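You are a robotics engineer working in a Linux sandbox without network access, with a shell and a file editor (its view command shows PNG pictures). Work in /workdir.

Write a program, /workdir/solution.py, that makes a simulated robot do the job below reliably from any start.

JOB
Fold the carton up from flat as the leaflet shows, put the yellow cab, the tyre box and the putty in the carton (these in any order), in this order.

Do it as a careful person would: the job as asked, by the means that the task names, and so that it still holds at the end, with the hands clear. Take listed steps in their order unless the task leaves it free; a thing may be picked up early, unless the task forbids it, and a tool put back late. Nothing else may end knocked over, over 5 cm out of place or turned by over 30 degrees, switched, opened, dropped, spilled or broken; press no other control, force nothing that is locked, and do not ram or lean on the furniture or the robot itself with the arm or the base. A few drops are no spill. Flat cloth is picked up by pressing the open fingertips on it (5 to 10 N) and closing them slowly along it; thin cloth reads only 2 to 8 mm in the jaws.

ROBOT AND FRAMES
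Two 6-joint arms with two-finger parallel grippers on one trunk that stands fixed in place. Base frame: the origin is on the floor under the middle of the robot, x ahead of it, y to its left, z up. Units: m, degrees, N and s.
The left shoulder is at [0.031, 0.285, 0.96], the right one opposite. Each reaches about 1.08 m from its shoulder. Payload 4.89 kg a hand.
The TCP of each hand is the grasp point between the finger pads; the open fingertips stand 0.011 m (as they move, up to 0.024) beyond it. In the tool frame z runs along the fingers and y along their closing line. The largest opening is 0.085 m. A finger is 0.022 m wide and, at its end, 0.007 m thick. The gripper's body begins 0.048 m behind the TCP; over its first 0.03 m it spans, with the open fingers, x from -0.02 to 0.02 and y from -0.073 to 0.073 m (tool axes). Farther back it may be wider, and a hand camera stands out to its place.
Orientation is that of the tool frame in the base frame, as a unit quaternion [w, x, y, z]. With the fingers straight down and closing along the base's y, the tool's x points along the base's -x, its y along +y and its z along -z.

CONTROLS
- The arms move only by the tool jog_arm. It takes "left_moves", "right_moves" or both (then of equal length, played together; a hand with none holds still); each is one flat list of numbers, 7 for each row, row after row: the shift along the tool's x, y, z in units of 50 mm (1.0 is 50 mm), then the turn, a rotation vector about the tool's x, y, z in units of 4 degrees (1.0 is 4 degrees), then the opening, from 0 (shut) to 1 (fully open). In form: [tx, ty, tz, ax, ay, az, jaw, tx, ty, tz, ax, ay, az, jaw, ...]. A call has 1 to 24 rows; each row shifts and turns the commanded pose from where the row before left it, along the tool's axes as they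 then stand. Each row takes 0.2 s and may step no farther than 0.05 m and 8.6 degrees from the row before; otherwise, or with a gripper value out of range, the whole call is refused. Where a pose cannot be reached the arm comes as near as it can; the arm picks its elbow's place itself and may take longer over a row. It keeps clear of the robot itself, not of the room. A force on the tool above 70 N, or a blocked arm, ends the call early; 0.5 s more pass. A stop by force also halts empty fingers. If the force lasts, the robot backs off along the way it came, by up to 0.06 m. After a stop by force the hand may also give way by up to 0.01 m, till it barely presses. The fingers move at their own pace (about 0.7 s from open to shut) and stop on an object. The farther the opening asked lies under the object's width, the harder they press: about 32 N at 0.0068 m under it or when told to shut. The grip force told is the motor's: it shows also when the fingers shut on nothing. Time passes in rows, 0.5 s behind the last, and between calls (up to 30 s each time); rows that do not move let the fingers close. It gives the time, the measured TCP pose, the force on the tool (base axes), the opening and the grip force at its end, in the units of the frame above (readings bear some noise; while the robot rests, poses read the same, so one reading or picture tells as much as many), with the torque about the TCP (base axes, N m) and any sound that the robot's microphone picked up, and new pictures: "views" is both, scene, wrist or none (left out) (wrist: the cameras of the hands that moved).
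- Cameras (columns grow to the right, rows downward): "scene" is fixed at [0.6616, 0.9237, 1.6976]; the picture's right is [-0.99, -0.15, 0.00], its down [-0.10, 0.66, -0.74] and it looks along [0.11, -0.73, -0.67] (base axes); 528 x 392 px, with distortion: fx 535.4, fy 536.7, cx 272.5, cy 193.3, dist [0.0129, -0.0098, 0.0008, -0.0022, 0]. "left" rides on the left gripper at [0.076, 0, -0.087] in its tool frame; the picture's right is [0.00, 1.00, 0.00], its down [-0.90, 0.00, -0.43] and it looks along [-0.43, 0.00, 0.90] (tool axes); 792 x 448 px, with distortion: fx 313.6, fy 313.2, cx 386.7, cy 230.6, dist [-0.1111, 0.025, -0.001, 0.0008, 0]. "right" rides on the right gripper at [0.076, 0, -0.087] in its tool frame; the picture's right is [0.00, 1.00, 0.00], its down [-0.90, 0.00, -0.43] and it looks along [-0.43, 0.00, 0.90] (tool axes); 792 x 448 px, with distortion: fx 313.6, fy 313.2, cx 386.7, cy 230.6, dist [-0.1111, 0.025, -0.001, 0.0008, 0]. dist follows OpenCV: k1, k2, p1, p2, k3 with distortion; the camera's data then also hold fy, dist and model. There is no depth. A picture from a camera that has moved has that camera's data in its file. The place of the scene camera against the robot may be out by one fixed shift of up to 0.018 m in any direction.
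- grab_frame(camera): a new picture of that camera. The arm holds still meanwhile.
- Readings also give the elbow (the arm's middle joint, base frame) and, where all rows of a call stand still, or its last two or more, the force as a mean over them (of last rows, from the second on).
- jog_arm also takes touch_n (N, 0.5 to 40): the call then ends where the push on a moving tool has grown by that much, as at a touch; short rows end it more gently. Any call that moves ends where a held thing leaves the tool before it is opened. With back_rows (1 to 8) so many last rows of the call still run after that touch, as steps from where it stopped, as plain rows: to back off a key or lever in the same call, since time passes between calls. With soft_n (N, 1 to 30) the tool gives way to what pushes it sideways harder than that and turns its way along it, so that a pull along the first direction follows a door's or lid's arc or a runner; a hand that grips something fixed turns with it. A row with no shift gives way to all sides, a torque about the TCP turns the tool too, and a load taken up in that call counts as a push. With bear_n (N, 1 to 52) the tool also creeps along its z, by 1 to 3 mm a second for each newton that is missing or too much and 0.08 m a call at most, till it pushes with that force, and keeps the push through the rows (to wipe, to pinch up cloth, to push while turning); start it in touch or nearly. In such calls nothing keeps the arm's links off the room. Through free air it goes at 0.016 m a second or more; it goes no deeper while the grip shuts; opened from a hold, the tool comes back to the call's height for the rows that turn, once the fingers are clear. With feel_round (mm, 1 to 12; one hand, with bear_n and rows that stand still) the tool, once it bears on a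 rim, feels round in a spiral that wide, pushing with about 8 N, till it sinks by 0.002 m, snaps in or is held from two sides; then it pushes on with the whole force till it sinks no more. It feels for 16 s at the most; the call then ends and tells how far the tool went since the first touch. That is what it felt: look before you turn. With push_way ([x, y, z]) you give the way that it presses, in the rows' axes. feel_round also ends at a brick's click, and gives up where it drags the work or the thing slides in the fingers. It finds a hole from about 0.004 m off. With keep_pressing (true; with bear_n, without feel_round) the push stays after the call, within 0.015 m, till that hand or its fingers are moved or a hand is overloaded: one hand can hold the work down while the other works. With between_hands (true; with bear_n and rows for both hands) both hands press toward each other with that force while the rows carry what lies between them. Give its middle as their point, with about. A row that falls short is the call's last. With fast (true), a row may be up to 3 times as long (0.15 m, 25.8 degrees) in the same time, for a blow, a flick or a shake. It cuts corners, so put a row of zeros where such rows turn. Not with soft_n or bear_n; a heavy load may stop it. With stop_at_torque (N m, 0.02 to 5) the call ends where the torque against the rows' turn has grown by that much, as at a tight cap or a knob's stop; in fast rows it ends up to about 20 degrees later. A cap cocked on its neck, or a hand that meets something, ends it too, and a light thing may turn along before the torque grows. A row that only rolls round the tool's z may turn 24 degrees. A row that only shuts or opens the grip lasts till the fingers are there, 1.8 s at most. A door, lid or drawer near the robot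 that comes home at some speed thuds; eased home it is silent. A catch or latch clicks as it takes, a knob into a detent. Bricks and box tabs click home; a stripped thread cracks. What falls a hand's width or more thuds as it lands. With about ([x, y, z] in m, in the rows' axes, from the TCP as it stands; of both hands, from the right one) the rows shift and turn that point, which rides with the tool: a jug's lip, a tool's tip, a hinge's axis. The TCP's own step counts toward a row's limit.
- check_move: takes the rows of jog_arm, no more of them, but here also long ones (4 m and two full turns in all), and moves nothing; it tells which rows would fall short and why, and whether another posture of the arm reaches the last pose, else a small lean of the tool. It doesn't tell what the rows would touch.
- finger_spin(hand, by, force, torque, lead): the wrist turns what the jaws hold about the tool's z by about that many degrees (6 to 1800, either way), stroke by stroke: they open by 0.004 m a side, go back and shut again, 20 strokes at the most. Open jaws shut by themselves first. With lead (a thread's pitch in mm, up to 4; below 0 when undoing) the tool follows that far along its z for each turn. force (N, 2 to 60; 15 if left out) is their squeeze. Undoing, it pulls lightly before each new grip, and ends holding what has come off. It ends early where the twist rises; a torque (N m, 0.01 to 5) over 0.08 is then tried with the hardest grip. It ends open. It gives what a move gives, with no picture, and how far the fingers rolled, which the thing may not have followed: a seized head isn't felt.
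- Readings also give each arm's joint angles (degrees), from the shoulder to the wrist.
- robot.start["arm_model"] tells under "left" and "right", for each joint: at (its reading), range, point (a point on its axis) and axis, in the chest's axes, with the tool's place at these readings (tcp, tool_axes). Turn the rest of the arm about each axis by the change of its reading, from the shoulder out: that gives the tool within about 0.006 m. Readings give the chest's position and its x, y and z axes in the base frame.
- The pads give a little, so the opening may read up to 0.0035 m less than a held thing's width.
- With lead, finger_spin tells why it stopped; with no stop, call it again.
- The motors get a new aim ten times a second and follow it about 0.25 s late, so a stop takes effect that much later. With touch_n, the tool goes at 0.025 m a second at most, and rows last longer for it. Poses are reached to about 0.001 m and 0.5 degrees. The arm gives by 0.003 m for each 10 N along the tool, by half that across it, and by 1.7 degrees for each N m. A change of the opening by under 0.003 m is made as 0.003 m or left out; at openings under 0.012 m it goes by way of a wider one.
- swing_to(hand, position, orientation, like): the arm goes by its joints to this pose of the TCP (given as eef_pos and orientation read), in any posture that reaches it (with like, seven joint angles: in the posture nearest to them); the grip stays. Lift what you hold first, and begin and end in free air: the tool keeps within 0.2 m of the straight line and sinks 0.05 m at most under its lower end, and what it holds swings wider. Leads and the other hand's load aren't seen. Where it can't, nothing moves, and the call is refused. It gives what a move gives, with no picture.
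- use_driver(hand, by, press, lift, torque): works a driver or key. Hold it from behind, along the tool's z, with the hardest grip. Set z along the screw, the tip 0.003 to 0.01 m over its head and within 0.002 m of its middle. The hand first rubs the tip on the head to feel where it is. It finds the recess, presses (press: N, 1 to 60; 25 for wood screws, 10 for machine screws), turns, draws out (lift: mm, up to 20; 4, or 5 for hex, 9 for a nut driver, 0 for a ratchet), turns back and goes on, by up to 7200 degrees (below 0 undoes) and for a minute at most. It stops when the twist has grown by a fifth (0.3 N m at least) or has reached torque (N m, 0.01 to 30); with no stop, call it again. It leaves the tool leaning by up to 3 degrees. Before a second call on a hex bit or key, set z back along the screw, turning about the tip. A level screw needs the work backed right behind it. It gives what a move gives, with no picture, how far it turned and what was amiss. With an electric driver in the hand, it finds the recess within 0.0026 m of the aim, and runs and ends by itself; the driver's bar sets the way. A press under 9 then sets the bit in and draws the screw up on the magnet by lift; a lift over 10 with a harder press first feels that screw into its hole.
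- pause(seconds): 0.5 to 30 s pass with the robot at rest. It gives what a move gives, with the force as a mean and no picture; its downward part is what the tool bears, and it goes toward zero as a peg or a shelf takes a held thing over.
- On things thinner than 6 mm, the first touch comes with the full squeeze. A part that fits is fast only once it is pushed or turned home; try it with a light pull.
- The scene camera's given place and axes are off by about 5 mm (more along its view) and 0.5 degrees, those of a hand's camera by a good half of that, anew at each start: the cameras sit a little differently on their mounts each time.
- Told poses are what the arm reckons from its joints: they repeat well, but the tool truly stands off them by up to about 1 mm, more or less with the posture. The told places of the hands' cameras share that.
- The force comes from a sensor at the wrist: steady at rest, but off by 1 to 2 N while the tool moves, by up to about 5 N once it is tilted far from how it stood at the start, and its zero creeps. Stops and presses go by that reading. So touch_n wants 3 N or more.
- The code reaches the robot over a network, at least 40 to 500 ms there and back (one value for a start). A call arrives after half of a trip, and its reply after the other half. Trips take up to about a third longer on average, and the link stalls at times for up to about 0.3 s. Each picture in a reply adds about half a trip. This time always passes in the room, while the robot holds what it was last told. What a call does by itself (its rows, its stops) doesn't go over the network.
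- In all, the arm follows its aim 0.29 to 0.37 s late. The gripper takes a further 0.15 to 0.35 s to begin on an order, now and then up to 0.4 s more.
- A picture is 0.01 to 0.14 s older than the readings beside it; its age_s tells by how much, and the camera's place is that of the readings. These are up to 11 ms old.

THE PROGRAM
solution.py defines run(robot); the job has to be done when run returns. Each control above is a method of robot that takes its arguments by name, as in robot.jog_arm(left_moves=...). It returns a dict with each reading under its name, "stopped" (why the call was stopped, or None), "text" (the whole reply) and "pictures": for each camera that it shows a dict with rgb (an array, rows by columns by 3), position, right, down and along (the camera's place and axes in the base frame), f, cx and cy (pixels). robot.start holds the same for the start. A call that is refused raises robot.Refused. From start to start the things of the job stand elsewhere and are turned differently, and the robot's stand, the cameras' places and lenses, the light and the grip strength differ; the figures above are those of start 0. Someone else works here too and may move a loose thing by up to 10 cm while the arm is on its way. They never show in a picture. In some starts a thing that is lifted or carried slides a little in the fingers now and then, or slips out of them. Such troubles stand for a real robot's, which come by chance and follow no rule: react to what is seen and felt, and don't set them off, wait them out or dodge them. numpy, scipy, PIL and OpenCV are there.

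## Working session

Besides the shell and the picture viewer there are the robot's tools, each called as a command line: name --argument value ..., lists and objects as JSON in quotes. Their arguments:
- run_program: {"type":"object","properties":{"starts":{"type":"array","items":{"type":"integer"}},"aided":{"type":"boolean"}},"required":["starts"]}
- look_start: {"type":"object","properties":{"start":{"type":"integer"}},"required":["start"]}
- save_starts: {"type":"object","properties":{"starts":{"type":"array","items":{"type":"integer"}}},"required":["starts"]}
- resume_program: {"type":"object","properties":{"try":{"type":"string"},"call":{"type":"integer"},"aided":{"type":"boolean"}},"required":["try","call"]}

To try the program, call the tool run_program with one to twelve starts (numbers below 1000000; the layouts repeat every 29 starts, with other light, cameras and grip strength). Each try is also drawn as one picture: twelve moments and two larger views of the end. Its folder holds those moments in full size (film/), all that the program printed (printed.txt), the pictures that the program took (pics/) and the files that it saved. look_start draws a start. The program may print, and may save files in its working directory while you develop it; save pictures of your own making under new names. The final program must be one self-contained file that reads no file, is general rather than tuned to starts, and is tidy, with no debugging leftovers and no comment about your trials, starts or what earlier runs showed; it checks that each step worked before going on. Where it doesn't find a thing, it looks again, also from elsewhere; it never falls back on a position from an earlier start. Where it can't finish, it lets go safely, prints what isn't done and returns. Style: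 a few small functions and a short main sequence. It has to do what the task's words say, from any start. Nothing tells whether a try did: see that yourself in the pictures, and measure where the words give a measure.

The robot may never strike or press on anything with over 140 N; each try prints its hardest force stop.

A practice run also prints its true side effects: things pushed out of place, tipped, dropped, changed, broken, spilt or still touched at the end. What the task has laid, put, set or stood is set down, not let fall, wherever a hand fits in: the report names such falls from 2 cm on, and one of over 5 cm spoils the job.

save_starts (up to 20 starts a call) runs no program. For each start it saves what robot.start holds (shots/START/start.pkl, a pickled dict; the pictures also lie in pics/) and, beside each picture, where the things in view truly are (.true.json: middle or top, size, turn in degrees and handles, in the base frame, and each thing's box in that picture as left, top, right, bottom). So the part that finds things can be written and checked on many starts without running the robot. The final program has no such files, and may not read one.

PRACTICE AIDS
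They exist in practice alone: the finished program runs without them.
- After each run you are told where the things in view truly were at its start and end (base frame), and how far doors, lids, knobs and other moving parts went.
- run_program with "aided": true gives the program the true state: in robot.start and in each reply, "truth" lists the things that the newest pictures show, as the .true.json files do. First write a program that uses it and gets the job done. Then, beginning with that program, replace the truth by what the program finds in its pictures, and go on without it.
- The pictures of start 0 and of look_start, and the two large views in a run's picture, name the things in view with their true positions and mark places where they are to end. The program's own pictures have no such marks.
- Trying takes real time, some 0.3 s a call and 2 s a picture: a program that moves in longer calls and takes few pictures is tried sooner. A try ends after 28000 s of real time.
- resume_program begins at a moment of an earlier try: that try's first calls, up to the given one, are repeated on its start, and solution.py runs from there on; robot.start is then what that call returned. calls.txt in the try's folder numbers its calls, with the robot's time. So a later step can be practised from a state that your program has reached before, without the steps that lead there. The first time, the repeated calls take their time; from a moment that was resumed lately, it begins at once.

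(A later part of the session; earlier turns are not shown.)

run_program --starts '[1012,1013,1014,1015,1016,1017,1018,1019,1020,1021]'

```text
start 1012: the program ran to its end; ended at 588 s after 277 calls; force stops 0; side effects: none; picture: runs/046_start1012/film.png
truly, at the start (base frame, m): carton middle [0.759, 0.213, 0.741], turned -104.0 degrees; yellow cab middle [0.949, -0.148, 0.767], turned 54.0 degrees; carton inside top [0.763, 0.212, 0.743], turned -104.0 degrees; tyre box middle [0.645, -0.186, 0.758], turned 82.0 degrees; putty middle [0.819, -0.229, 0.759], turned -85.0 degrees; carton front wall middle [0.664, 0.236, 0.741], turned to 0.0 degrees (shut 90.0, open 0.0); carton left front ear middle [0.697, 0.366, 0.741], turned to 0.0 degrees (shut 90.0, open 0.0); carton right front ear middle [0.633, 0.104, 0.741], turned to 0.0 degrees (shut 90.0, open 0.0); carton left outer wall middle [0.792, 0.349, 0.741], turned to 0.0 degrees (shut 90.0, open 0.0); carton right outer wall middle [0.726, 0.077, 0.741], turned to 0.0 degrees (shut 90.0, open 0.0); carton left wall top middle [0.801, 0.383, 0.741], turned to 0.0 degrees (shut 90.0, open 0.0); carton right wall top middle [0.718, 0.043, 0.741], turned to 0.0 degrees (shut 90.0, open 0.0); carton left inner wall middle [0.809, 0.416, 0.741], turned to 0.0 degrees (shut 90.0, open 0.0); carton back wall middle [0.855, 0.189, 0.741], turned to 0.0 degrees (shut 90.0, open 0.0); carton right inner wall middle [0.71, 0.009, 0.741], turned to 0.0 degrees (shut 90.0, open 0.0); carton left back ear middle [0.885, 0.321, 0.741], turned to 0.0 degrees (shut 90.0, open 0.0)
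truly, at the end (base frame, m): carton middle [0.689, 0.131, 0.741], turned -87.0 degrees; yellow cab middle [0.69, 0.081, 0.77], turned 92.0 degrees; carton inside top [0.693, 0.131, 0.743], turned -87.0 degrees; tyre box middle [0.687, 0.146, 0.761], turned 2.0 degrees; putty middle [0.684, 0.203, 0.762], turned -8.0 degrees; carton right wall top middle [0.694, 0.026, 0.804], turned to 93.7 degrees (shut 90.0, open 0.0); carton right inner wall middle [0.694, 0.03, 0.773], turned to 85.6 degrees (shut 90.0, open 0.0); carton right outer wall middle [0.694, 0.023, 0.773], turned to 89.6 degrees (shut 90.0, open 0.0); carton right front ear middle [0.657, 0.024, 0.772], turned to 89.6 degrees (shut 90.0, open 0.0); carton right back ear middle [0.731, 0.028, 0.772], turned to 89.6 degrees (shut 90.0, open 0.0); carton front wall middle [0.622, 0.127, 0.773], turned to 89.1 degrees (shut 90.0, open 0.0); carton back wall middle [0.756, 0.135, 0.773], turned to 89.1 degrees (shut 90.0, open 0.0); carton left wall top middle [0.683, 0.236, 0.805], turned to 89.3 degrees (shut 90.0, open 0.0); carton left inner wall middle [0.683, 0.232, 0.774], turned to 90.1 degrees (shut 90.0, open 0.0); carton left outer wall middle [0.683, 0.239, 0.773], turned to 89.6 degrees (shut 90.0, open 0.0); carton left front ear middle [0.646, 0.234, 0.772], turned to 89.6 degrees (shut 90.0, open 0.0)
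truly, parts that move: carton front wall turns from 90 (shut) to 0 (open) degrees: 0 at the start, 0 to 131.5 on the way, 89.1 at the end; carton left front ear turns from 90 (shut) to 0 (open) degrees: 0 at the start, -0.1 to 142.9 on the way, 89.6 at the end; carton right front ear turns from 90 (shut) to 0 (open) degrees: 0 at the start, -0.1 to 145.8 on the way, 89.6 at the end; carton left outer wall turns from 90 (shut) to 0 (open) degrees: 0 at the start, 0 to 90.1 on the way, 89.6 at the end; carton right outer wall turns from 90 (shut) to 0 (open) degrees: 0 at the start, 0 to 96.1 on the way, 89.6 at the end; carton left wall top turns from 90 (shut) to 0 (open) degrees: 0 at the start, 0 to 99.2 on the way, 89.3 at the end; carton right wall top turns from 90 (shut) to 0 (open) degrees: 0 at the start, 0 to 99.5 on the way, 93.7 at the end; carton left inner wall turns from 90 (shut) to 0 (open) degrees: 0 at the start, 0 to 101.6 on the way, 90.1 at the end
The carton is folded, and the cab, the tyre box and the putty are in it.

start 1013: the program ran to its end; ended at 711 s after 330 calls; force stops 0; side effects: none; picture: runs/046_start1013/film.png
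truly, at the start (base frame, m): carton middle [0.832, 0.144, 0.741], turned 62.0 degrees; yellow cab middle [0.972, -0.18, 0.767], turned -48.0 degrees; carton inside top [0.828, 0.146, 0.743], turned 62.0 degrees; tyre box middle [0.841, -0.142, 0.758], turned 63.0 degrees; putty middle [0.933, -0.299, 0.759], turned 105.0 degrees; carton back wall middle [0.745, 0.191, 0.741], turned to 0.0 degrees (shut 90.0, open 0.0); carton right back ear middle [0.811, 0.309, 0.741], turned to 0.0 degrees (shut 90.0, open 0.0); carton left back ear middle [0.683, 0.072, 0.741], turned to 0.0 degrees (shut 90.0, open 0.0); carton right outer wall middle [0.898, 0.268, 0.741], turned to 0.0 degrees (shut 90.0, open 0.0); carton left outer wall middle [0.766, 0.021, 0.741], turned to 0.0 degrees (shut 90.0, open 0.0); carton right wall top middle [0.915, 0.298, 0.741], turned to 0.0 degrees (shut 90.0, open 0.0); carton left inner wall middle [0.733, -0.04, 0.741], turned to 0.0 degrees (shut 90.0, open 0.0); carton left wall top middle [0.749, -0.01, 0.741], turned to 0.0 degrees (shut 90.0, open 0.0); carton right inner wall middle [0.931, 0.329, 0.741], turned to 0.0 degrees (shut 90.0, open 0.0); carton front wall middle [0.918, 0.098, 0.741], turned to 0.0 degrees (shut 90.0, open 0.0); carton right front ear middle [0.981, 0.217, 0.741], turned to 0.0 degrees (shut 90.0, open 0.0)
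truly, at the end (base frame, m): carton middle [0.737, 0.067, 0.741], turned 92.0 degrees; yellow cab middle [0.74, 0.015, 0.77], turned 92.0 degrees; carton inside top [0.733, 0.067, 0.743], turned 92.0 degrees; tyre box middle [0.737, 0.083, 0.761], turned 1.0 degrees; putty middle [0.736, 0.138, 0.762], turned -163.0 degrees; carton left wall top middle [0.741, -0.038, 0.804], turned to 93.0 degrees (shut 90.0, open 0.0); carton left inner wall middle [0.741, -0.034, 0.773], turned to 86.3 degrees (shut 90.0, open 0.0); carton left outer wall middle [0.741, -0.041, 0.773], turned to 89.6 degrees (shut 90.0, open 0.0); carton left front ear middle [0.778, -0.036, 0.772], turned to 89.6 degrees (shut 90.0, open 0.0); carton left back ear middle [0.704, -0.039, 0.772], turned to 89.6 degrees (shut 90.0, open 0.0); carton front wall middle [0.804, 0.07, 0.773], turned to 89.2 degrees (shut 90.0, open 0.0); carton back wall middle [0.67, 0.065, 0.773], turned to 89.4 degrees (shut 90.0, open 0.0); carton right wall top middle [0.733, 0.172, 0.805], turned to 88.3 degrees (shut 90.0, open 0.0); carton right inner wall middle [0.733, 0.168, 0.774], turned to 91.1 degrees (shut 90.0, open 0.0); carton right outer wall middle [0.733, 0.176, 0.773], turned to 89.6 degrees (shut 90.0, open 0.0); carton right back ear middle [0.696, 0.171, 0.772], turned to 89.6 degrees (shut 90.0, open 0.0)
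truly, parts that move: carton back wall turns from 90 (shut) to 0 (open) degrees: 0 at the start, 0 to 131.5 on the way, 89.4 at the end; carton right back ear turns from 90 (shut) to 0 (open) degrees: 0 at the start, -0.2 to 142.5 on the way, 89.6 at the end; carton left back ear turns from 90 (shut) to 0 (open) degrees: 0 at the start, -0.1 to 147.1 on the way, 89.6 at the end; carton right outer wall turns from 90 (shut) to 0 (open) degrees: 0 at the start, 0 to 89.9 on the way, 89.6 at the end; carton left outer wall turns from 90 (shut) to 0 (open) degrees: 0 at the start, 0 to 95.9 on the way, 89.6 at the end; carton right wall top turns from 90 (shut) to 0 (open) degrees: 0 at the start, 0 to 98.4 on the way, 88.3 at the end; carton left inner wall turns from 90 (shut) to 0 (open) degrees: 0 at the start, 0 to 109.1 on the way, 86.3 at the end; carton left wall top turns from 90 (shut) to 0 (open) degrees: 0 at the start, 0 to 98.3 on the way, 93 at the end
The carton is folded, and the cab, the tyre box and the putty are in it.

start 1014: the program ran to its end; ended at 621 s after 291 calls; force stops 0; side effects: none; picture: runs/046_start1014/film.png
truly, at the start (base frame, m): carton middle [0.864, 0.237, 0.741], turned 78.0 degrees; yellow cab middle [0.601, 0.102, 0.767], turned 83.0 degrees; carton inside top [0.86, 0.238, 0.743], turned 78.0 degrees; tyre box middle [0.688, -0.162, 0.758], turned -132.0 degrees; putty middle [0.657, 0.014, 0.759], turned 161.0 degrees; carton back wall middle [0.768, 0.257, 0.741], turned to 0.0 degrees (shut 90.0, open 0.0); carton right back ear middle [0.797, 0.389, 0.741], turned to 0.0 degrees (shut 90.0, open 0.0); carton left back ear middle [0.742, 0.125, 0.741], turned to 0.0 degrees (shut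 90.0, open 0.0); carton right outer wall middle [0.893, 0.374, 0.741], turned to 0.0 degrees (shut 90.0, open 0.0); carton right wall top middle [0.9, 0.408, 0.741], turned to 0.0 degrees (shut 90.0, open 0.0); carton right inner wall middle [0.907, 0.442, 0.741], turned to 0.0 degrees (shut 90.0, open 0.0); carton left outer wall middle [0.836, 0.1, 0.741], turned to 0.0 degrees (shut 90.0, open 0.0); carton left wall top middle [0.829, 0.066, 0.741], turned to 0.0 degrees (shut 90.0, open 0.0)
truly, at the end (base frame, m): carton middle [0.632, 0.155, 0.741], turned 49.0 degrees; yellow cab middle [0.599, 0.115, 0.77], turned 50.0 degrees; carton inside top [0.629, 0.158, 0.743], turned 49.0 degrees; tyre box middle [0.644, 0.165, 0.761], turned 139.0 degrees; putty middle [0.68, 0.208, 0.762], turned -175.0 degrees; carton left wall top middle [0.563, 0.076, 0.804], turned to 92.3 degrees (shut 90.0, open 0.0); carton left inner wall middle [0.566, 0.079, 0.773], turned to 87.1 degrees (shut 90.0, open 0.0); carton left outer wall middle [0.561, 0.073, 0.773], turned to 89.6 degrees (shut 90.0, open 0.0); carton left front ear middle [0.591, 0.052, 0.772], turned to 89.6 degrees (shut 90.0, open 0.0); carton left back ear middle [0.536, 0.1, 0.772], turned to 89.6 degrees (shut 90.0, open 0.0); carton front wall middle [0.683, 0.111, 0.773], turned to 89.2 degrees (shut 90.0, open 0.0); carton back wall middle [0.582, 0.199, 0.773], turned to 89.4 degrees (shut 90.0, open 0.0); carton right wall top middle [0.701, 0.235, 0.805], turned to 87.9 degrees (shut 90.0, open 0.0); carton right inner wall middle [0.699, 0.232, 0.774], turned to 91.5 degrees (shut 90.0, open 0.0); carton right outer wall middle [0.704, 0.237, 0.773], turned to 89.6 degrees (shut 90.0, open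 0.0); carton right back ear middle [0.674, 0.259, 0.772], turned to 89.6 degrees (shut 90.0, open 0.0)
truly, parts that move: carton back wall turns from 90 (shut) to 0 (open) degrees: 0 at the start, 0 to 133.9 on the way, 89.4 at the end; carton right back ear turns from 90 (shut) to 0 (open) degrees: 0 at the start, -0.1 to 142.1 on the way, 89.6 at the end; carton left back ear turns from 90 (shut) to 0 (open) degrees: 0 at the start, -0.1 to 147.3 on the way, 89.6 at the end; carton right outer wall turns from 90 (shut) to 0 (open) degrees: 0 at the start, 0 to 89.8 on the way, 89.6 at the end; carton right wall top turns from 90 (shut) to 0 (open) degrees: 0 at the start, 0 to 98.4 on the way, 87.9 at the end; carton right inner wall turns from 90 (shut) to 0 (open) degrees: 0 at the start, 0 to 104.9 on the way, 91.5 at the end; carton left outer wall turns from 90 (shut) to 0 (open) degrees: 0 at the start, 0 to 96.4 on the way, 89.6 at the end; carton left wall top turns from 90 (shut) to 0 (open) degrees: 0 at the start, 0 to 99.1 on the way, 92.3 at the end
The carton is folded, and the cab, the tyre box and the putty are in it.

start 1015: the program ran to its end; ended at 663 s after 307 calls; force stops 0; side effects: none; picture: runs/046_start1015/film.png
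truly, at the start (base frame, m): carton middle [0.78, 0.097, 0.741], turned -124.0 degrees; yellow cab middle [0.949, -0.206, 0.767], turned 110.0 degrees; carton inside top [0.784, 0.094, 0.743], turned -124.0 degrees; tyre box middle [0.826, -0.247, 0.758], turned -129.0 degrees; putty middle [0.744, -0.211, 0.759], turned -3.0 degrees; carton front wall middle [0.699, 0.151, 0.741], turned to 0.0 degrees (shut 90.0, open 0.0); carton right front ear middle [0.625, 0.038, 0.741], turned to 0.0 degrees (shut 90.0, open 0.0); carton right inner wall middle [0.665, -0.078, 0.741], turned to 0.0 degrees (shut 90.0, open 0.0); carton left front ear middle [0.774, 0.262, 0.741], turned to 0.0 degrees (shut 90.0, open 0.0); carton right wall top middle [0.684, -0.049, 0.741], turned to 0.0 degrees (shut 90.0, open 0.0); carton right outer wall middle [0.703, -0.02, 0.741], turned to 0.0 degrees (shut 90.0, open 0.0); carton right back ear middle [0.787, -0.069, 0.741], turned to 0.0 degrees (shut 90.0, open 0.0); carton left outer wall middle [0.858, 0.213, 0.741], turned to 0.0 degrees (shut 90.0, open 0.0); carton left wall top middle [0.877, 0.242, 0.741], turned to 0.0 degrees (shut 90.0, open 0.0); carton back wall middle [0.862, 0.042, 0.741], turned to 0.0 degrees (shut 90.0, open 0.0); carton left inner wall middle [0.896, 0.271, 0.741], turned to 0.0 degrees (shut 90.0, open 0.0)
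truly, at the end (base frame, m): carton middle [0.688, 0.139, 0.741], turned -88.0 degrees; yellow cab middle [0.689, 0.085, 0.77], turned -89.0 degrees; carton inside top [0.692, 0.139, 0.743], turned -88.0 degrees; tyre box middle [0.688, 0.154, 0.761], turned -177.0 degrees; putty middle [0.685, 0.21, 0.762], turned 74.0 degrees; carton right wall top middle [0.692, 0.034, 0.804], turned to 92.2 degrees (shut 90.0, open 0.0); carton right inner wall middle [0.691, 0.038, 0.773], turned to 87.1 degrees (shut 90.0, open 0.0); carton right outer wall middle [0.692, 0.031, 0.773], turned to 89.6 degrees (shut 90.0, open 0.0); carton right front ear middle [0.655, 0.033, 0.772], turned to 89.6 degrees (shut 90.0, open 0.0); carton front wall middle [0.621, 0.137, 0.773], turned to 89.4 degrees (shut 90.0, open 0.0); carton back wall middle [0.755, 0.142, 0.773], turned to 89.2 degrees (shut 90.0, open 0.0); carton left wall top middle [0.684, 0.244, 0.804], turned to 91.3 degrees (shut 90.0, open 0.0); carton left inner wall middle [0.684, 0.241, 0.773], turned to 88.0 degrees (shut 90.0, open 0.0); carton left outer wall middle [0.684, 0.248, 0.773], turned to 89.6 degrees (shut 90.0, open 0.0); carton left front ear middle [0.647, 0.243, 0.772], turned to 89.6 degrees (shut 90.0, open 0.0); leaflet middle [1.059, 0.111, 0.873], turned -105.0 degrees
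truly, parts that move: carton front wall turns from 90 (shut) to 0 (open) degrees: 0 at the start, 0 to 130.7 on the way, 89.4 at the end; carton right front ear turns from 90 (shut) to 0 (open) degrees: 0 at the start, -0.1 to 145 on the way, 89.6 at the end; carton right inner wall turns from 90 (shut) to 0 (open) degrees: 0 at the start, 0 to 100.6 on the way, 87.1 at the end; carton left front ear turns from 90 (shut) to 0 (open) degrees: 0 at the start, -0.1 to 143.1 on the way, 89.6 at the end; carton right wall top turns from 90 (shut) to 0 (open) degrees: 0 at the start, 0 to 99.2 on the way, 92.2 at the end; carton right outer wall turns from 90 (shut) to 0 (open) degrees: 0 at the start, 0 to 95.9 on the way, 89.6 at the end; carton right back ear turns from 90 (shut) to 0 (open) degrees: 0 at the start, -0.9 to 142.1 on the way, 89.6 at the end; carton left outer wall turns from 90 (shut) to 0 (open) degrees: 0 at the start, 0 to 90.1 on the way, 89.6 at the end
The carton is folded, and the cab, the tyre box and the putty are in it.

start 1016: the program ran to its end; ended at 585 s after 274 calls; force stops 0; side effects: none; picture: runs/046_start1016/film.png
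truly, at the start (base frame, m): carton middle [0.844, 0.222, 0.741], turned 98.0 degrees; yellow cab middle [0.814, -0.088, 0.767], turned 102.0 degrees; carton inside top [0.84, 0.221, 0.743], turned 98.0 degrees; tyre box middle [0.926, -0.092, 0.758], turned 35.0 degrees; putty middle [0.846, -0.253, 0.759], turned 77.0 degrees; carton back wall middle [0.747, 0.207, 0.741], turned to 0.0 degrees (shut 90.0, open 0.0); carton right back ear middle [0.729, 0.341, 0.741], turned to 0.0 degrees (shut 90.0, open 0.0); carton left back ear middle [0.769, 0.074, 0.741], turned to 0.0 degrees (shut 90.0, open 0.0); carton right outer wall middle [0.824, 0.36, 0.741], turned to 0.0 degrees (shut 90.0, open 0.0); carton right wall top middle [0.819, 0.395, 0.741], turned to 0.0 degrees (shut 90.0, open 0.0); carton right inner wall middle [0.814, 0.429, 0.741], turned to 0.0 degrees (shut 90.0, open 0.0); carton left outer wall middle [0.865, 0.083, 0.741], turned to 0.0 degrees (shut 90.0, open 0.0); carton front wall middle [0.941, 0.236, 0.741], turned to 0.0 degrees (shut 90.0, open 0.0); carton left wall top middle [0.87, 0.049, 0.741], turned to 0.0 degrees (shut 90.0, open 0.0); carton right front ear middle [0.92, 0.369, 0.741], turned to 0.0 degrees (shut 90.0, open 0.0); carton left inner wall middle [0.875, 0.015, 0.741], turned to 0.0 degrees (shut 90.0, open 0.0)
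truly, at the end (base frame, m): carton middle [0.69, 0.13, 0.741], turned 93.0 degrees; yellow cab middle [0.693, 0.079, 0.77], turned 92.0 degrees; carton inside top [0.686, 0.13, 0.743], turned 93.0 degrees; tyre box middle [0.691, 0.145, 0.761], turned 2.0 degrees; putty middle [0.687, 0.2, 0.762], turned 159.0 degrees; carton left wall top middle [0.696, 0.025, 0.805], turned to 90.0 degrees (shut 90.0, open 0.0); carton left inner wall middle [0.696, 0.029, 0.773], turned to 89.3 degrees (shut 90.0, open 0.0); carton left outer wall middle [0.696, 0.022, 0.773], turned to 89.6 degrees (shut 90.0, open 0.0); carton left back ear middle [0.659, 0.024, 0.772], turned to 89.6 degrees (shut 90.0, open 0.0); carton back wall middle [0.624, 0.127, 0.773], turned to 89.4 degrees (shut 90.0, open 0.0); carton front wall middle [0.757, 0.134, 0.773], turned to 89.2 degrees (shut 90.0, open 0.0); carton right wall top middle [0.685, 0.236, 0.805], turned to 89.6 degrees (shut 90.0, open 0.0); carton right inner wall middle [0.685, 0.232, 0.774], turned to 89.8 degrees (shut 90.0, open 0.0); carton right outer wall middle [0.685, 0.239, 0.773], turned to 89.6 degrees (shut 90.0, open 0.0); carton right back ear middle [0.648, 0.234, 0.772], turned to 89.6 degrees (shut 90.0, open 0.0); leaflet middle [1.097, 0.126, 0.873], turned -85.0 degrees
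truly, parts that move: carton back wall turns from 90 (shut) to 0 (open) degrees: 0 at the start, 0 to 132.6 on the way, 89.4 at the end; carton right back ear turns from 90 (shut) to 0 (open) degrees: 0 at the start, -0.1 to 144.3 on the way, 89.6 at the end; carton left back ear turns from 90 (shut) to 0 (open) degrees: 0 at the start, -0.1 to 144.4 on the way, 89.6 at the end; carton right outer wall turns from 90 (shut) to 0 (open) degrees: 0 at the start, 0 to 89.8 on the way, 89.6 at the end; carton right wall top turns from 90 (shut) to 0 (open) degrees: 0 at the start, 0 to 98.4 on the way, 89.6 at the end; carton right inner wall turns from 90 (shut) to 0 (open) degrees: 0 at the start, 0 to 103.7 on the way, 89.8 at the end; carton left outer wall turns from 90 (shut) to 0 (open) degrees: 0 at the start, 0 to 96.3 on the way, 89.6 at the end; carton front wall turns from 90 (shut) to 0 (open) degrees: 0 at the start, 0 to 135 on the way, 89.2 at the end
The carton is folded, and the cab, the tyre box and the putty are in it.

start 1017: the program ran to its end; ended at 643 s after 309 calls; force stops 0; side effects: none; picture: runs/046_start1017/film.png
truly, at the start (base frame, m): carton middle [0.759, 0.156, 0.741], turned 79.0 degrees; yellow cab middle [0.876, -0.11, 0.767], turned -139.0 degrees; carton inside top [0.755, 0.157, 0.743], turned 79.0 degrees; tyre box middle [0.744, -0.165, 0.758], turned -150.0 degrees; putty middle [0.954, 0.006, 0.759], turned 22.0 degrees; carton right back ear middle [0.688, 0.306, 0.741], turned to 0.0 degrees (shut 90.0, open 0.0); carton back wall middle [0.662, 0.174, 0.741], turned to 0.0 degrees (shut 90.0, open 0.0); carton left inner wall middle [0.72, -0.05, 0.741], turned to 0.0 degrees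 (shut 90.0, open 0.0); carton right outer wall middle [0.784, 0.294, 0.741], turned to 0.0 degrees (shut 90.0, open 0.0); carton right wall top middle [0.791, 0.328, 0.741], turned to 0.0 degrees (shut 90.0, open 0.0); carton right inner wall middle [0.797, 0.362, 0.741], turned to 0.0 degrees (shut 90.0, open 0.0); carton left wall top middle [0.727, -0.016, 0.741], turned to 0.0 degrees (shut 90.0, open 0.0); carton left back ear middle [0.639, 0.041, 0.741], turned to 0.0 degrees (shut 90.0, open 0.0); carton left outer wall middle [0.733, 0.018, 0.741], turned to 0.0 degrees (shut 90.0, open 0.0); carton right front ear middle [0.878, 0.271, 0.741], turned to 0.0 degrees (shut 90.0, open 0.0); carton left front ear middle [0.829, 0.006, 0.741], turned to 0.0 degrees (shut 90.0, open 0.0)
truly, at the end (base frame, m): carton middle [0.685, 0.14, 0.741], turned 94.0 degrees; yellow cab middle [0.689, 0.079, 0.77], turned -86.0 degrees; carton inside top [0.681, 0.139, 0.743], turned 94.0 degrees; tyre box middle [0.686, 0.154, 0.761], turned -175.0 degrees; putty middle [0.681, 0.209, 0.762], turned 85.0 degrees; carton left wall top middle [0.693, 0.035, 0.804], turned to 91.6 degrees (shut 90.0, open 0.0); carton left inner wall middle [0.692, 0.039, 0.773], turned to 87.7 degrees (shut 90.0, open 0.0); carton left outer wall middle [0.693, 0.031, 0.773], turned to 89.6 degrees (shut 90.0, open 0.0); carton left back ear middle [0.656, 0.032, 0.772], turned to 89.6 degrees (shut 90.0, open 0.0); carton left front ear middle [0.73, 0.037, 0.772], turned to 89.6 degrees (shut 90.0, open 0.0); carton back wall middle [0.619, 0.135, 0.773], turned to 89.4 degrees (shut 90.0, open 0.0); carton front wall middle [0.752, 0.144, 0.773], turned to 89.2 degrees (shut 90.0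, open 0.0); carton right wall top middle [0.678, 0.245, 0.805], turned to 89.8 degrees (shut 90.0, open 0.0); carton right inner wall middle [0.678, 0.241, 0.774], turned to 89.6 degrees (shut 90.0, open 0.0); carton right outer wall middle [0.678, 0.248, 0.773], turned to 89.6 degrees (shut 90.0, open 0.0); carton right back ear middle [0.641, 0.242, 0.772], turned to 89.6 degrees (shut 90.0, open 0.0)
truly, parts that move: carton right back ear turns from 90 (shut) to 0 (open) degrees: 0 at the start, -0.1 to 143.9 on the way, 89.6 at the end; carton back wall turns from 90 (shut) to 0 (open) degrees: 0 at the start, 0 to 132 on the way, 89.4 at the end; carton left inner wall turns from 90 (shut) to 0 (open) degrees: 0 at the start, 0 to 98.9 on the way, 87.7 at the end; carton right outer wall turns from 90 (shut) to 0 (open) degrees: 0 at the start, 0 to 89.9 on the way, 89.6 at the end; carton right wall top turns from 90 (shut) to 0 (open) degrees: 0 at the start, 0 to 98.2 on the way, 89.8 at the end; carton right inner wall turns from 90 (shut) to 0 (open) degrees: 0 at the start, 0 to 109.2 on the way, 89.6 at the end; carton left wall top turns from 90 (shut) to 0 (open) degrees: 0 at the start, 0 to 99.1 on the way, 91.6 at the end; carton left back ear turns from 90 (shut) to 0 (open) degrees: 0 at the start, -0.1 to 144.4 on the way, 89.6 at the end
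The carton is folded, and the cab, the tyre box and the putty are in it.

start 1018: the program ran to its end; ended at 607 s after 289 calls; force stops 0; side effects: none; picture: runs/046_start1018/film.png
truly, at the start (base frame, m): carton middle [0.801, 0.067, 0.741], turned 107.0 degrees; yellow cab middle [0.911, -0.25, 0.767], turned -10.0 degrees; carton inside top [0.797, 0.066, 0.743], turned 107.0 degrees; tyre box middle [0.796, -0.278, 0.758], turned 152.0 degrees; putty middle [0.691, -0.154, 0.759], turned 59.0 degrees; carton right back ear middle [0.669, 0.167, 0.741], turned to 0.0 degrees (shut 90.0, open 0.0); carton right inner wall middle [0.739, 0.267, 0.741], turned to 0.0 degrees (shut 90.0, open 0.0); carton right wall top middle [0.749, 0.234, 0.741], turned to 0.0 degrees (shut 90.0, open 0.0); carton right outer wall middle [0.759, 0.201, 0.741], turned to 0.0 degrees (shut 90.0, open 0.0); carton left back ear middle [0.748, -0.09, 0.741], turned to 0.0 degrees (shut 90.0, open 0.0); carton back wall middle [0.707, 0.038, 0.741], turned to 0.0 degrees (shut 90.0, open 0.0); carton right front ear middle [0.853, 0.225, 0.741], turned to 0.0 degrees (shut 90.0, open 0.0); carton left inner wall middle [0.862, -0.133, 0.741], turned to 0.0 degrees (shut 90.0, open 0.0); carton left wall top middle [0.852, -0.1, 0.741], turned to 0.0 degrees (shut 90.0, open 0.0); carton left outer wall middle [0.842, -0.067, 0.741], turned to 0.0 degrees (shut 90.0, open 0.0)
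truly, at the end (base frame, m): carton middle [0.689, 0.131, 0.741], turned 92.0 degrees; yellow cab middle [0.689, 0.08, 0.77], turned 91.0 degrees; carton inside top [0.685, 0.131, 0.743], turned 92.0 degrees; tyre box middle [0.689, 0.146, 0.761], turned -178.0 degrees; putty middle [0.685, 0.203, 0.762], turned 132.0 degrees; carton left wall top middle [0.692, 0.026, 0.804], turned to 93.0 degrees (shut 90.0, open 0.0); carton left inner wall middle [0.692, 0.03, 0.773], turned to 86.3 degrees (shut 90.0, open 0.0); carton left outer wall middle [0.693, 0.022, 0.773], turned to 89.6 degrees (shut 90.0, open 0.0); carton left front ear middle [0.729, 0.027, 0.772], turned to 89.6 degrees (shut 90.0, open 0.0); carton left back ear middle [0.655, 0.025, 0.772], turned to 89.6 degrees (shut 90.0, open 0.0); carton front wall middle [0.756, 0.133, 0.773], turned to 89.2 degrees (shut 90.0, open 0.0); carton back wall middle [0.622, 0.129, 0.773], turned to 89.3 degrees (shut 90.0, open 0.0); carton right wall top middle [0.685, 0.236, 0.805], turned to 89.1 degrees (shut 90.0, open 0.0); carton right inner wall middle [0.685, 0.232, 0.774], turned to 90.2 degrees (shut 90.0, open 0.0); carton right outer wall middle [0.685, 0.239, 0.773], turned to 89.6 degrees (shut 90.0, open 0.0); carton right back ear middle [0.648, 0.235, 0.772], turned to 89.6 degrees (shut 90.0, open 0.0)
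truly, parts that move: carton right back ear turns from 90 (shut) to 0 (open) degrees: 0 at the start, -0.1 to 144.6 on the way, 89.6 at the end; carton right inner wall turns from 90 (shut) to 0 (open) degrees: 0 at the start, 0 to 105 on the way, 90.2 at the end; carton right wall top turns from 90 (shut) to 0 (open) degrees: 0 at the start, -0.2 to 98.3 on the way, 89.1 at the end; carton right outer wall turns from 90 (shut) to 0 (open) degrees: 0 at the start, 0 to 89.8 on the way, 89.6 at the end; carton left back ear turns from 90 (shut) to 0 (open) degrees: 0 at the start, -0.1 to 144.5 on the way, 89.6 at the end; carton back wall turns from 90 (shut) to 0 (open) degrees: 0 at the start, 0 to 130.4 on the way, 89.3 at the end; carton right front ear turns from 90 (shut) to 0 (open) degrees: 0 at the start, -2.3 to 137.4 on the way, 89.6 at the end; carton left inner wall turns from 90 (shut) to 0 (open) degrees: 0 at the start, 0 to 108.5 on the way, 86.3 at the end
The carton is folded, and the cab, the tyre box and the putty are in it.

start 1019: the program ran to its end; ended at 656 s after 292 calls; force stops 0; side effects: none; picture: runs/046_start1019/film.png
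truly, at the start (base frame, m): carton middle [0.82, 0.245, 0.741], turned 89.0 degrees; yellow cab middle [0.728, -0.129, 0.767], turned -164.0 degrees; carton inside top [0.816, 0.245, 0.743], turned 89.0 degrees; tyre box middle [0.889, -0.238, 0.758], turned 102.0 degrees; putty middle [0.917, -0.113, 0.759], turned -115.0 degrees; carton back wall middle [0.722, 0.246, 0.741], turned to 0.0 degrees (shut 90.0, open 0.0); carton right back ear middle [0.725, 0.381, 0.741], turned to 0.0 degrees (shut 90.0, open 0.0); carton left back ear middle [0.722, 0.111, 0.741], turned to 0.0 degrees (shut 90.0, open 0.0); carton right outer wall middle [0.821, 0.385, 0.741], turned to 0.0 degrees (shut 90.0, open 0.0); carton left inner wall middle [0.818, 0.036, 0.741], turned to 0.0 degrees (shut 90.0, open 0.0)
truly, at the end (base frame, m): carton middle [0.74, 0.072, 0.741], turned 91.0 degrees; yellow cab middle [0.74, 0.018, 0.77], turned -89.0 degrees; carton inside top [0.736, 0.072, 0.743], turned 91.0 degrees; tyre box middle [0.74, 0.087, 0.761], turned 1.0 degrees; putty middle [0.738, 0.142, 0.762], turned -48.0 degrees; carton left wall top middle [0.742, -0.033, 0.804], turned to 90.8 degrees (shut 90.0, open 0.0); carton left inner wall middle [0.742, -0.029, 0.773], turned to 88.5 degrees (shut 90.0, open 0.0); carton left outer wall middle [0.742, -0.036, 0.773], turned to 89.6 degrees (shut 90.0, open 0.0); carton left back ear middle [0.705, -0.033, 0.772], turned to 89.6 degrees (shut 90.0, open 0.0); carton back wall middle [0.673, 0.071, 0.773], turned to 89.4 degrees (shut 90.0, open 0.0); carton front wall middle [0.807, 0.074, 0.773], turned to 89.2 degrees (shut 90.0, open 0.0); carton right wall top middle [0.738, 0.178, 0.804], turned to 91.2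 degrees (shut 90.0, open 0.0); carton right inner wall middle [0.738, 0.174, 0.773], turned to 88.1 degrees (shut 90.0, open 0.0); carton right outer wall middle [0.738, 0.181, 0.773], turned to 89.6 degrees (shut 90.0, open 0.0); carton right back ear middle [0.701, 0.177, 0.772], turned to 89.6 degrees (shut 90.0, open 0.0); leaflet middle [1.086, 0.241, 0.873], turned -94.0 degrees
truly, parts that move: carton back wall turns from 90 (shut) to 0 (open) degrees: 0 at the start, 0 to 130.4 on the way, 89.4 at the end; carton right back ear turns from 90 (shut) to 0 (open) degrees: 0 at the start, -0.2 to 144.2 on the way, 89.6 at the end; carton left back ear turns from 90 (shut) to 0 (open) degrees: 0 at the start, -0.1 to 143.5 on the way, 89.6 at the end; carton right outer wall turns from 90 (shut) to 0 (open) degrees: 0 at the start, 0 to 89.8 on the way, 89.6 at the end; carton left inner wall turns from 90 (shut) to 0 (open) degrees: 0 at the start, 0 to 104.7 on the way, 88.5 at the end; carton left outer wall turns from 90 (shut) to 0 (open) degrees: 0 at the start, 0 to 96.4 on the way, 89.6 at the end; carton right wall top turns from 90 (shut) to 0 (open) degrees: 0 at the start, 0 to 98.3 on the way, 91.2 at the end; carton left wall top turns from 90 (shut) to 0 (open) degrees: 0 at the start, 0 to 98.9 on the way, 90.8 at the end
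The carton is folded, and the cab, the tyre box and the putty are in it.

start 1020: the program ran to its end; ended at 619 s after 270 calls; force stops 0; side effects: none; picture: runs/046_start1020/film.png
truly, at the start (base frame, m): carton middle [0.842, 0.216, 0.741], turned -100.0 degrees; yellow cab middle [0.918, -0.053, 0.767], turned 9.0 degrees; carton inside top [0.846, 0.216, 0.743], turned -100.0 degrees; tyre box middle [0.76, -0.239, 0.758], turned 106.0 degrees; putty middle [0.805, -0.109, 0.759], turned -52.0 degrees; carton front wall middle [0.745, 0.234, 0.741], turned to 0.0 degrees (shut 90.0, open 0.0); carton right front ear middle [0.722, 0.101, 0.741], turned to 0.0 degrees (shut 90.0, open 0.0); carton left front ear middle [0.77, 0.366, 0.741], turned to 0.0 degrees (shut 90.0, open 0.0)
truly, at the end (base frame, m): carton middle [0.69, 0.133, 0.741], turned -87.0 degrees; yellow cab middle [0.693, 0.081, 0.77], turned 93.0 degrees; carton inside top [0.694, 0.133, 0.743], turned -87.0 degrees; tyre box middle [0.692, 0.149, 0.761], turned -177.0 degrees; putty middle [0.689, 0.203, 0.762], turned 19.0 degrees; carton right wall top middle [0.695, 0.028, 0.804], turned to 92.8 degrees (shut 90.0, open 0.0); carton right inner wall middle [0.695, 0.032, 0.773], turned to 86.6 degrees (shut 90.0, open 0.0); carton right outer wall middle [0.695, 0.025, 0.773], turned to 89.6 degrees (shut 90.0, open 0.0); carton right front ear middle [0.658, 0.026, 0.772], turned to 89.6 degrees (shut 90.0, open 0.0); carton front wall middle [0.623, 0.13, 0.773], turned to 89.4 degrees (shut 90.0, open 0.0); carton back wall middle [0.757, 0.136, 0.773], turned to 89.2 degrees (shut 90.0, open 0.0); carton left wall top middle [0.685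, 0.238, 0.805], turned to 89.4 degrees (shut 90.0, open 0.0); carton left inner wall middle [0.685, 0.234, 0.774], turned to 90.0 degrees (shut 90.0, open 0.0); carton left outer wall middle [0.685, 0.242, 0.773], turned to 89.6 degrees (shut 90.0, open 0.0); carton left front ear middle [0.648, 0.236, 0.772], turned to 89.6 degrees (shut 90.0, open 0.0); leaflet middle [1.09, 0.121, 0.873], turned -92.0 degrees
truly, parts that move: carton front wall turns from 90 (shut) to 0 (open) degrees: 0 at the start, 0 to 132.1 on the way, 89.4 at the end; carton right front ear turns from 90 (shut) to 0 (open) degrees: 0 at the start, -0.1 to 147.2 on the way, 89.6 at the end; carton left front ear turns from 90 (shut) to 0 (open) degrees: 0 at the start, -0.1 to 141.7 on the way, 89.6 at the end; carton left outer wall turns from 90 (shut) to 0 (open) degrees: 0 at the start, 0 to 89.7 on the way, 89.6 at the end; carton right outer wall turns from 90 (shut) to 0 (open) degrees: 0 at the start, 0 to 96 on the way, 89.6 at the end; carton left wall top turns from 90 (shut) to 0 (open) degrees: 0 at the start, 0 to 98.3 on the way, 89.4 at the end; carton right wall top turns from 90 (shut) to 0 (open) degrees: 0 at the start, 0 to 99.1 on the way, 92.8 at the end; carton back wall turns from 90 (shut) to 0 (open) degrees: 0 at the start, 0 to 133.6 on the way, 89.2 at the end
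The carton is folded, and the cab, the tyre box and the putty are in it.

start 1021: the program ran to its end; ended at 636 s after 303 calls; force stops 0; side effects: none; picture: runs/046_start1021/film.png
truly, at the start (base frame, m): carton middle [0.815, 0.246, 0.741], turned -89.0 degrees; yellow cab middle [0.864, -0.082, 0.767], turned -116.0 degrees; carton inside top [0.819, 0.246, 0.743], turned -89.0 degrees; tyre box middle [0.733, -0.31, 0.758], turned -69.0 degrees; putty middle [0.667, -0.211, 0.759], turned -73.0 degrees; carton front wall middle [0.717, 0.243, 0.741], turned to 0.0 degrees (shut 90.0, open 0.0); carton left front ear middle [0.715, 0.378, 0.741], turned to 0.0 degrees (shut 90.0, open 0.0); carton right front ear middle [0.722, 0.109, 0.741], turned to 0.0 degrees (shut 90.0, open 0.0); carton left outer wall middle [0.812, 0.386, 0.741], turned to 0.0 degrees (shut 90.0, open 0.0); carton left wall top middle [0.811, 0.42, 0.741], turned to 0.0 degrees (shut 90.0, open 0.0); carton right outer wall middle [0.818, 0.106, 0.741], turned to 0.0 degrees (shut 90.0, open 0.0); carton left inner wall middle [0.811, 0.455, 0.741], turned to 0.0 degrees (shut 90.0, open 0.0); carton back wall middle [0.913, 0.248, 0.741], turned to 0.0 degrees (shut 90.0, open 0.0); carton right wall top middle [0.819, 0.071, 0.741], turned to 0.0 degrees (shut 90.0, open 0.0); carton left back ear middle [0.909, 0.383, 0.741], turned to 0.0 degrees (shut 90.0, open 0.0); carton right inner wall middle [0.82, 0.036, 0.741], turned to 0.0 degrees (shut 90.0, open 0.0)
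truly, at the end (base frame, m): carton middle [0.689, 0.131, 0.741], turned -87.0 degrees; yellow cab middle [0.694, 0.076, 0.77], turned -87.0 degrees; carton inside top [0.693, 0.131, 0.743], turned -87.0 degrees; tyre box middle [0.691, 0.147, 0.761], turned 3.0 degrees; putty middle [0.687, 0.201, 0.762], turned 7.0 degrees; carton right wall top middle [0.695, 0.026, 0.804], turned to 92.6 degrees (shut 90.0, open 0.0); carton right inner wall middle [0.695, 0.03, 0.773], turned to 86.7 degrees (shut 90.0, open 0.0); carton right outer wall middle [0.696, 0.023, 0.773], turned to 89.6 degrees (shut 90.0, open 0.0); carton right back ear middle [0.732, 0.028, 0.772], turned to 89.6 degrees (shut 90.0, open 0.0); carton right front ear middle [0.658, 0.024, 0.772], turned to 89.6 degrees (shut 90.0, open 0.0); carton back wall middle [0.756, 0.135, 0.773], turned to 89.2 degrees (shut 90.0, open 0.0); carton front wall middle [0.623, 0.127, 0.773], turned to 89.4 degrees (shut 90.0, open 0.0); carton left wall top middle [0.683, 0.236, 0.805], turned to 87.8 degrees (shut 90.0, open 0.0); carton left inner wall middle [0.684, 0.232, 0.774], turned to 91.6 degrees (shut 90.0, open 0.0); carton left outer wall middle [0.683, 0.239, 0.773], turned to 89.6 degrees (shut 90.0, open 0.0); carton left front ear middle [0.646, 0.234, 0.772], turned to 89.6 degrees (shut 90.0, open 0.0)
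truly, parts that move: carton front wall turns from 90 (shut) to 0 (open) degrees: 0 at the start, 0 to 131.4 on the way, 89.4 at the end; carton left front ear turns from 90 (shut) to 0 (open) degrees: 0 at the start, -0.1 to 142.5 on the way, 89.6 at the end; carton right front ear turns from 90 (shut) to 0 (open) degrees: 0 at the start, -0.1 to 148 on the way, 89.6 at the end; carton left outer wall turns from 90 (shut) to 0 (open) degrees: 0 at the start, 0 to 89.9 on the way, 89.6 at the end; carton left wall top turns from 90 (shut) to 0 (open) degrees: 0 at the start, 0 to 98.3 on the way, 87.8 at the end; carton right outer wall turns from 90 (shut) to 0 (open) degrees: 0 at the start, 0 to 96.3 on the way, 89.6 at the end; carton left inner wall turns from 90 (shut) to 0 (open) degrees: 0 at the start, 0 to 101.1 on the way, 91.6 at the end; carton back wall turns from 90 (shut) to 0 (open) degrees: 0 at the start, 0 to 135 on the way, 89.2 at the end
The carton is folded, and the cab, the tyre box and the putty are in it.
```

View /workdir/runs/046_start1014/film.png

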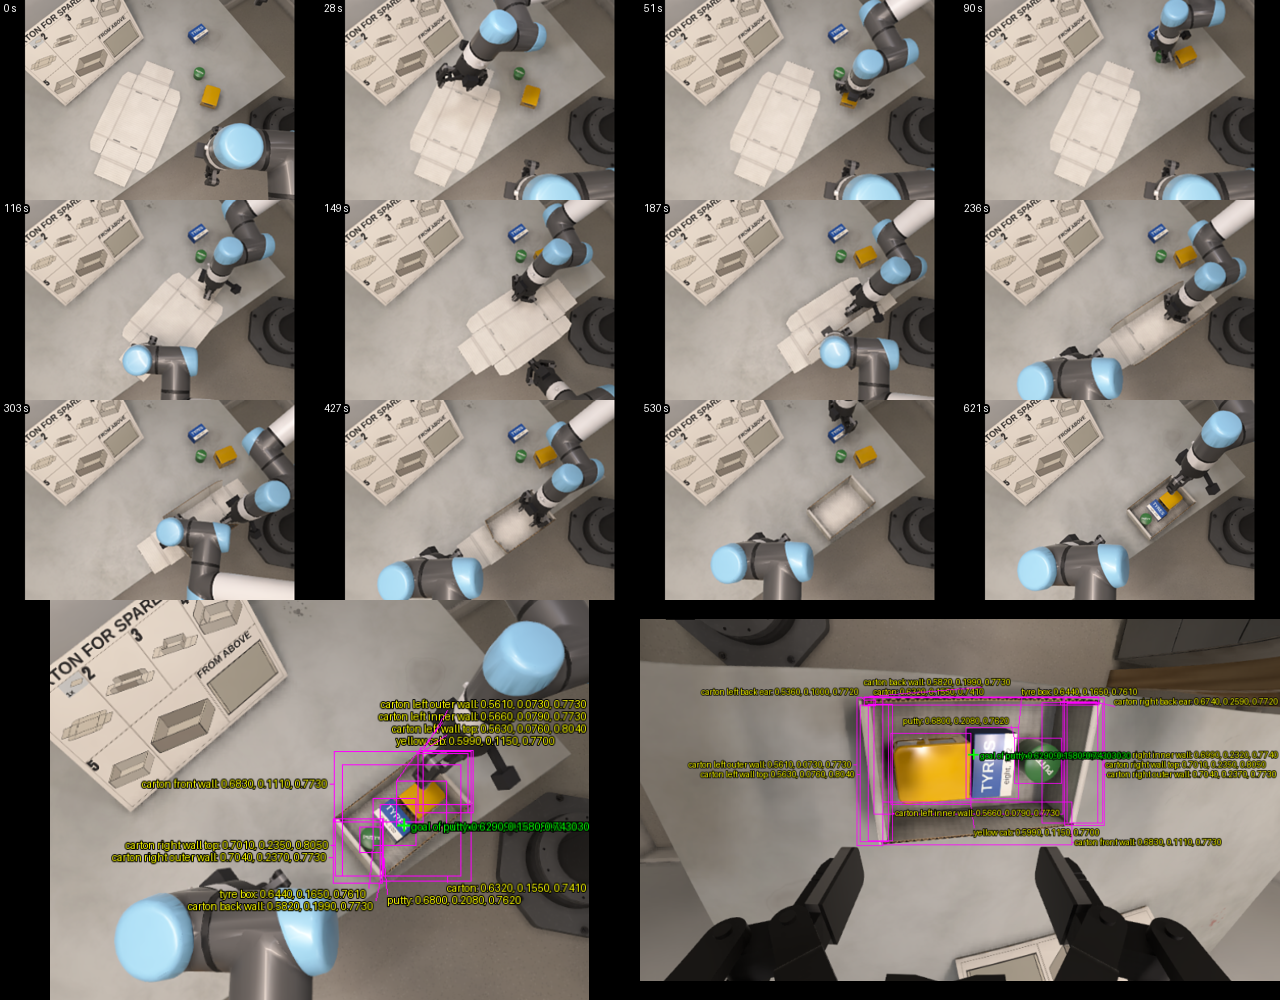

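```bash
cd /workdir/runs; ls 046_start1013 046_start1013/film; ls 046_start1013/pics | wc -l; for d in 046_*; do echo $d $(cat $d/printed.txt); done; head -5 046_start1013/calls.txt
```

```text
046_start1013:
calls.txt
film
film.png
pics
printed.txt
solution.py

046_start1013/film:
00_0s.png
01_30s.png
02_65s.png
03_93s.png
04_119s.png
05_170s.png
06_217s.png
07_300s.png
08_373s.png
09_466s.png
10_641s.png
11_711s.png
110
046_start1012 The carton is folded, and the cab, the tyre box and the putty are in it.
046_start1013 The carton is folded, and the cab, the tyre box and the putty are in it.
046_start1014 The carton is folded, and the cab, the tyre box and the putty are in it.
046_start1015 The carton is folded, and the cab, the tyre box and the putty are in it.
046_start1016 The carton is folded, and the cab, the tyre box and the putty are in it.
046_start1017 The carton is folded, and the cab, the tyre box and the putty are in it.
046_start1018 The carton is folded, and the cab, the tyre box and the putty are in it.
046_start1019 The carton is folded, and the cab, the tyre box and the putty are in it.
046_start1020 The carton is folded, and the cab, the tyre box and the putty are in it.
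046_start1021 The carton is folded, and the cab, the tyre box and the putty are in it.
1 2.0 s jog_arm
2 3.9 s jog_arm
3 4.1 s grab_frame
4 8.7 s jog_arm
5 9.0 s grab_frame
```

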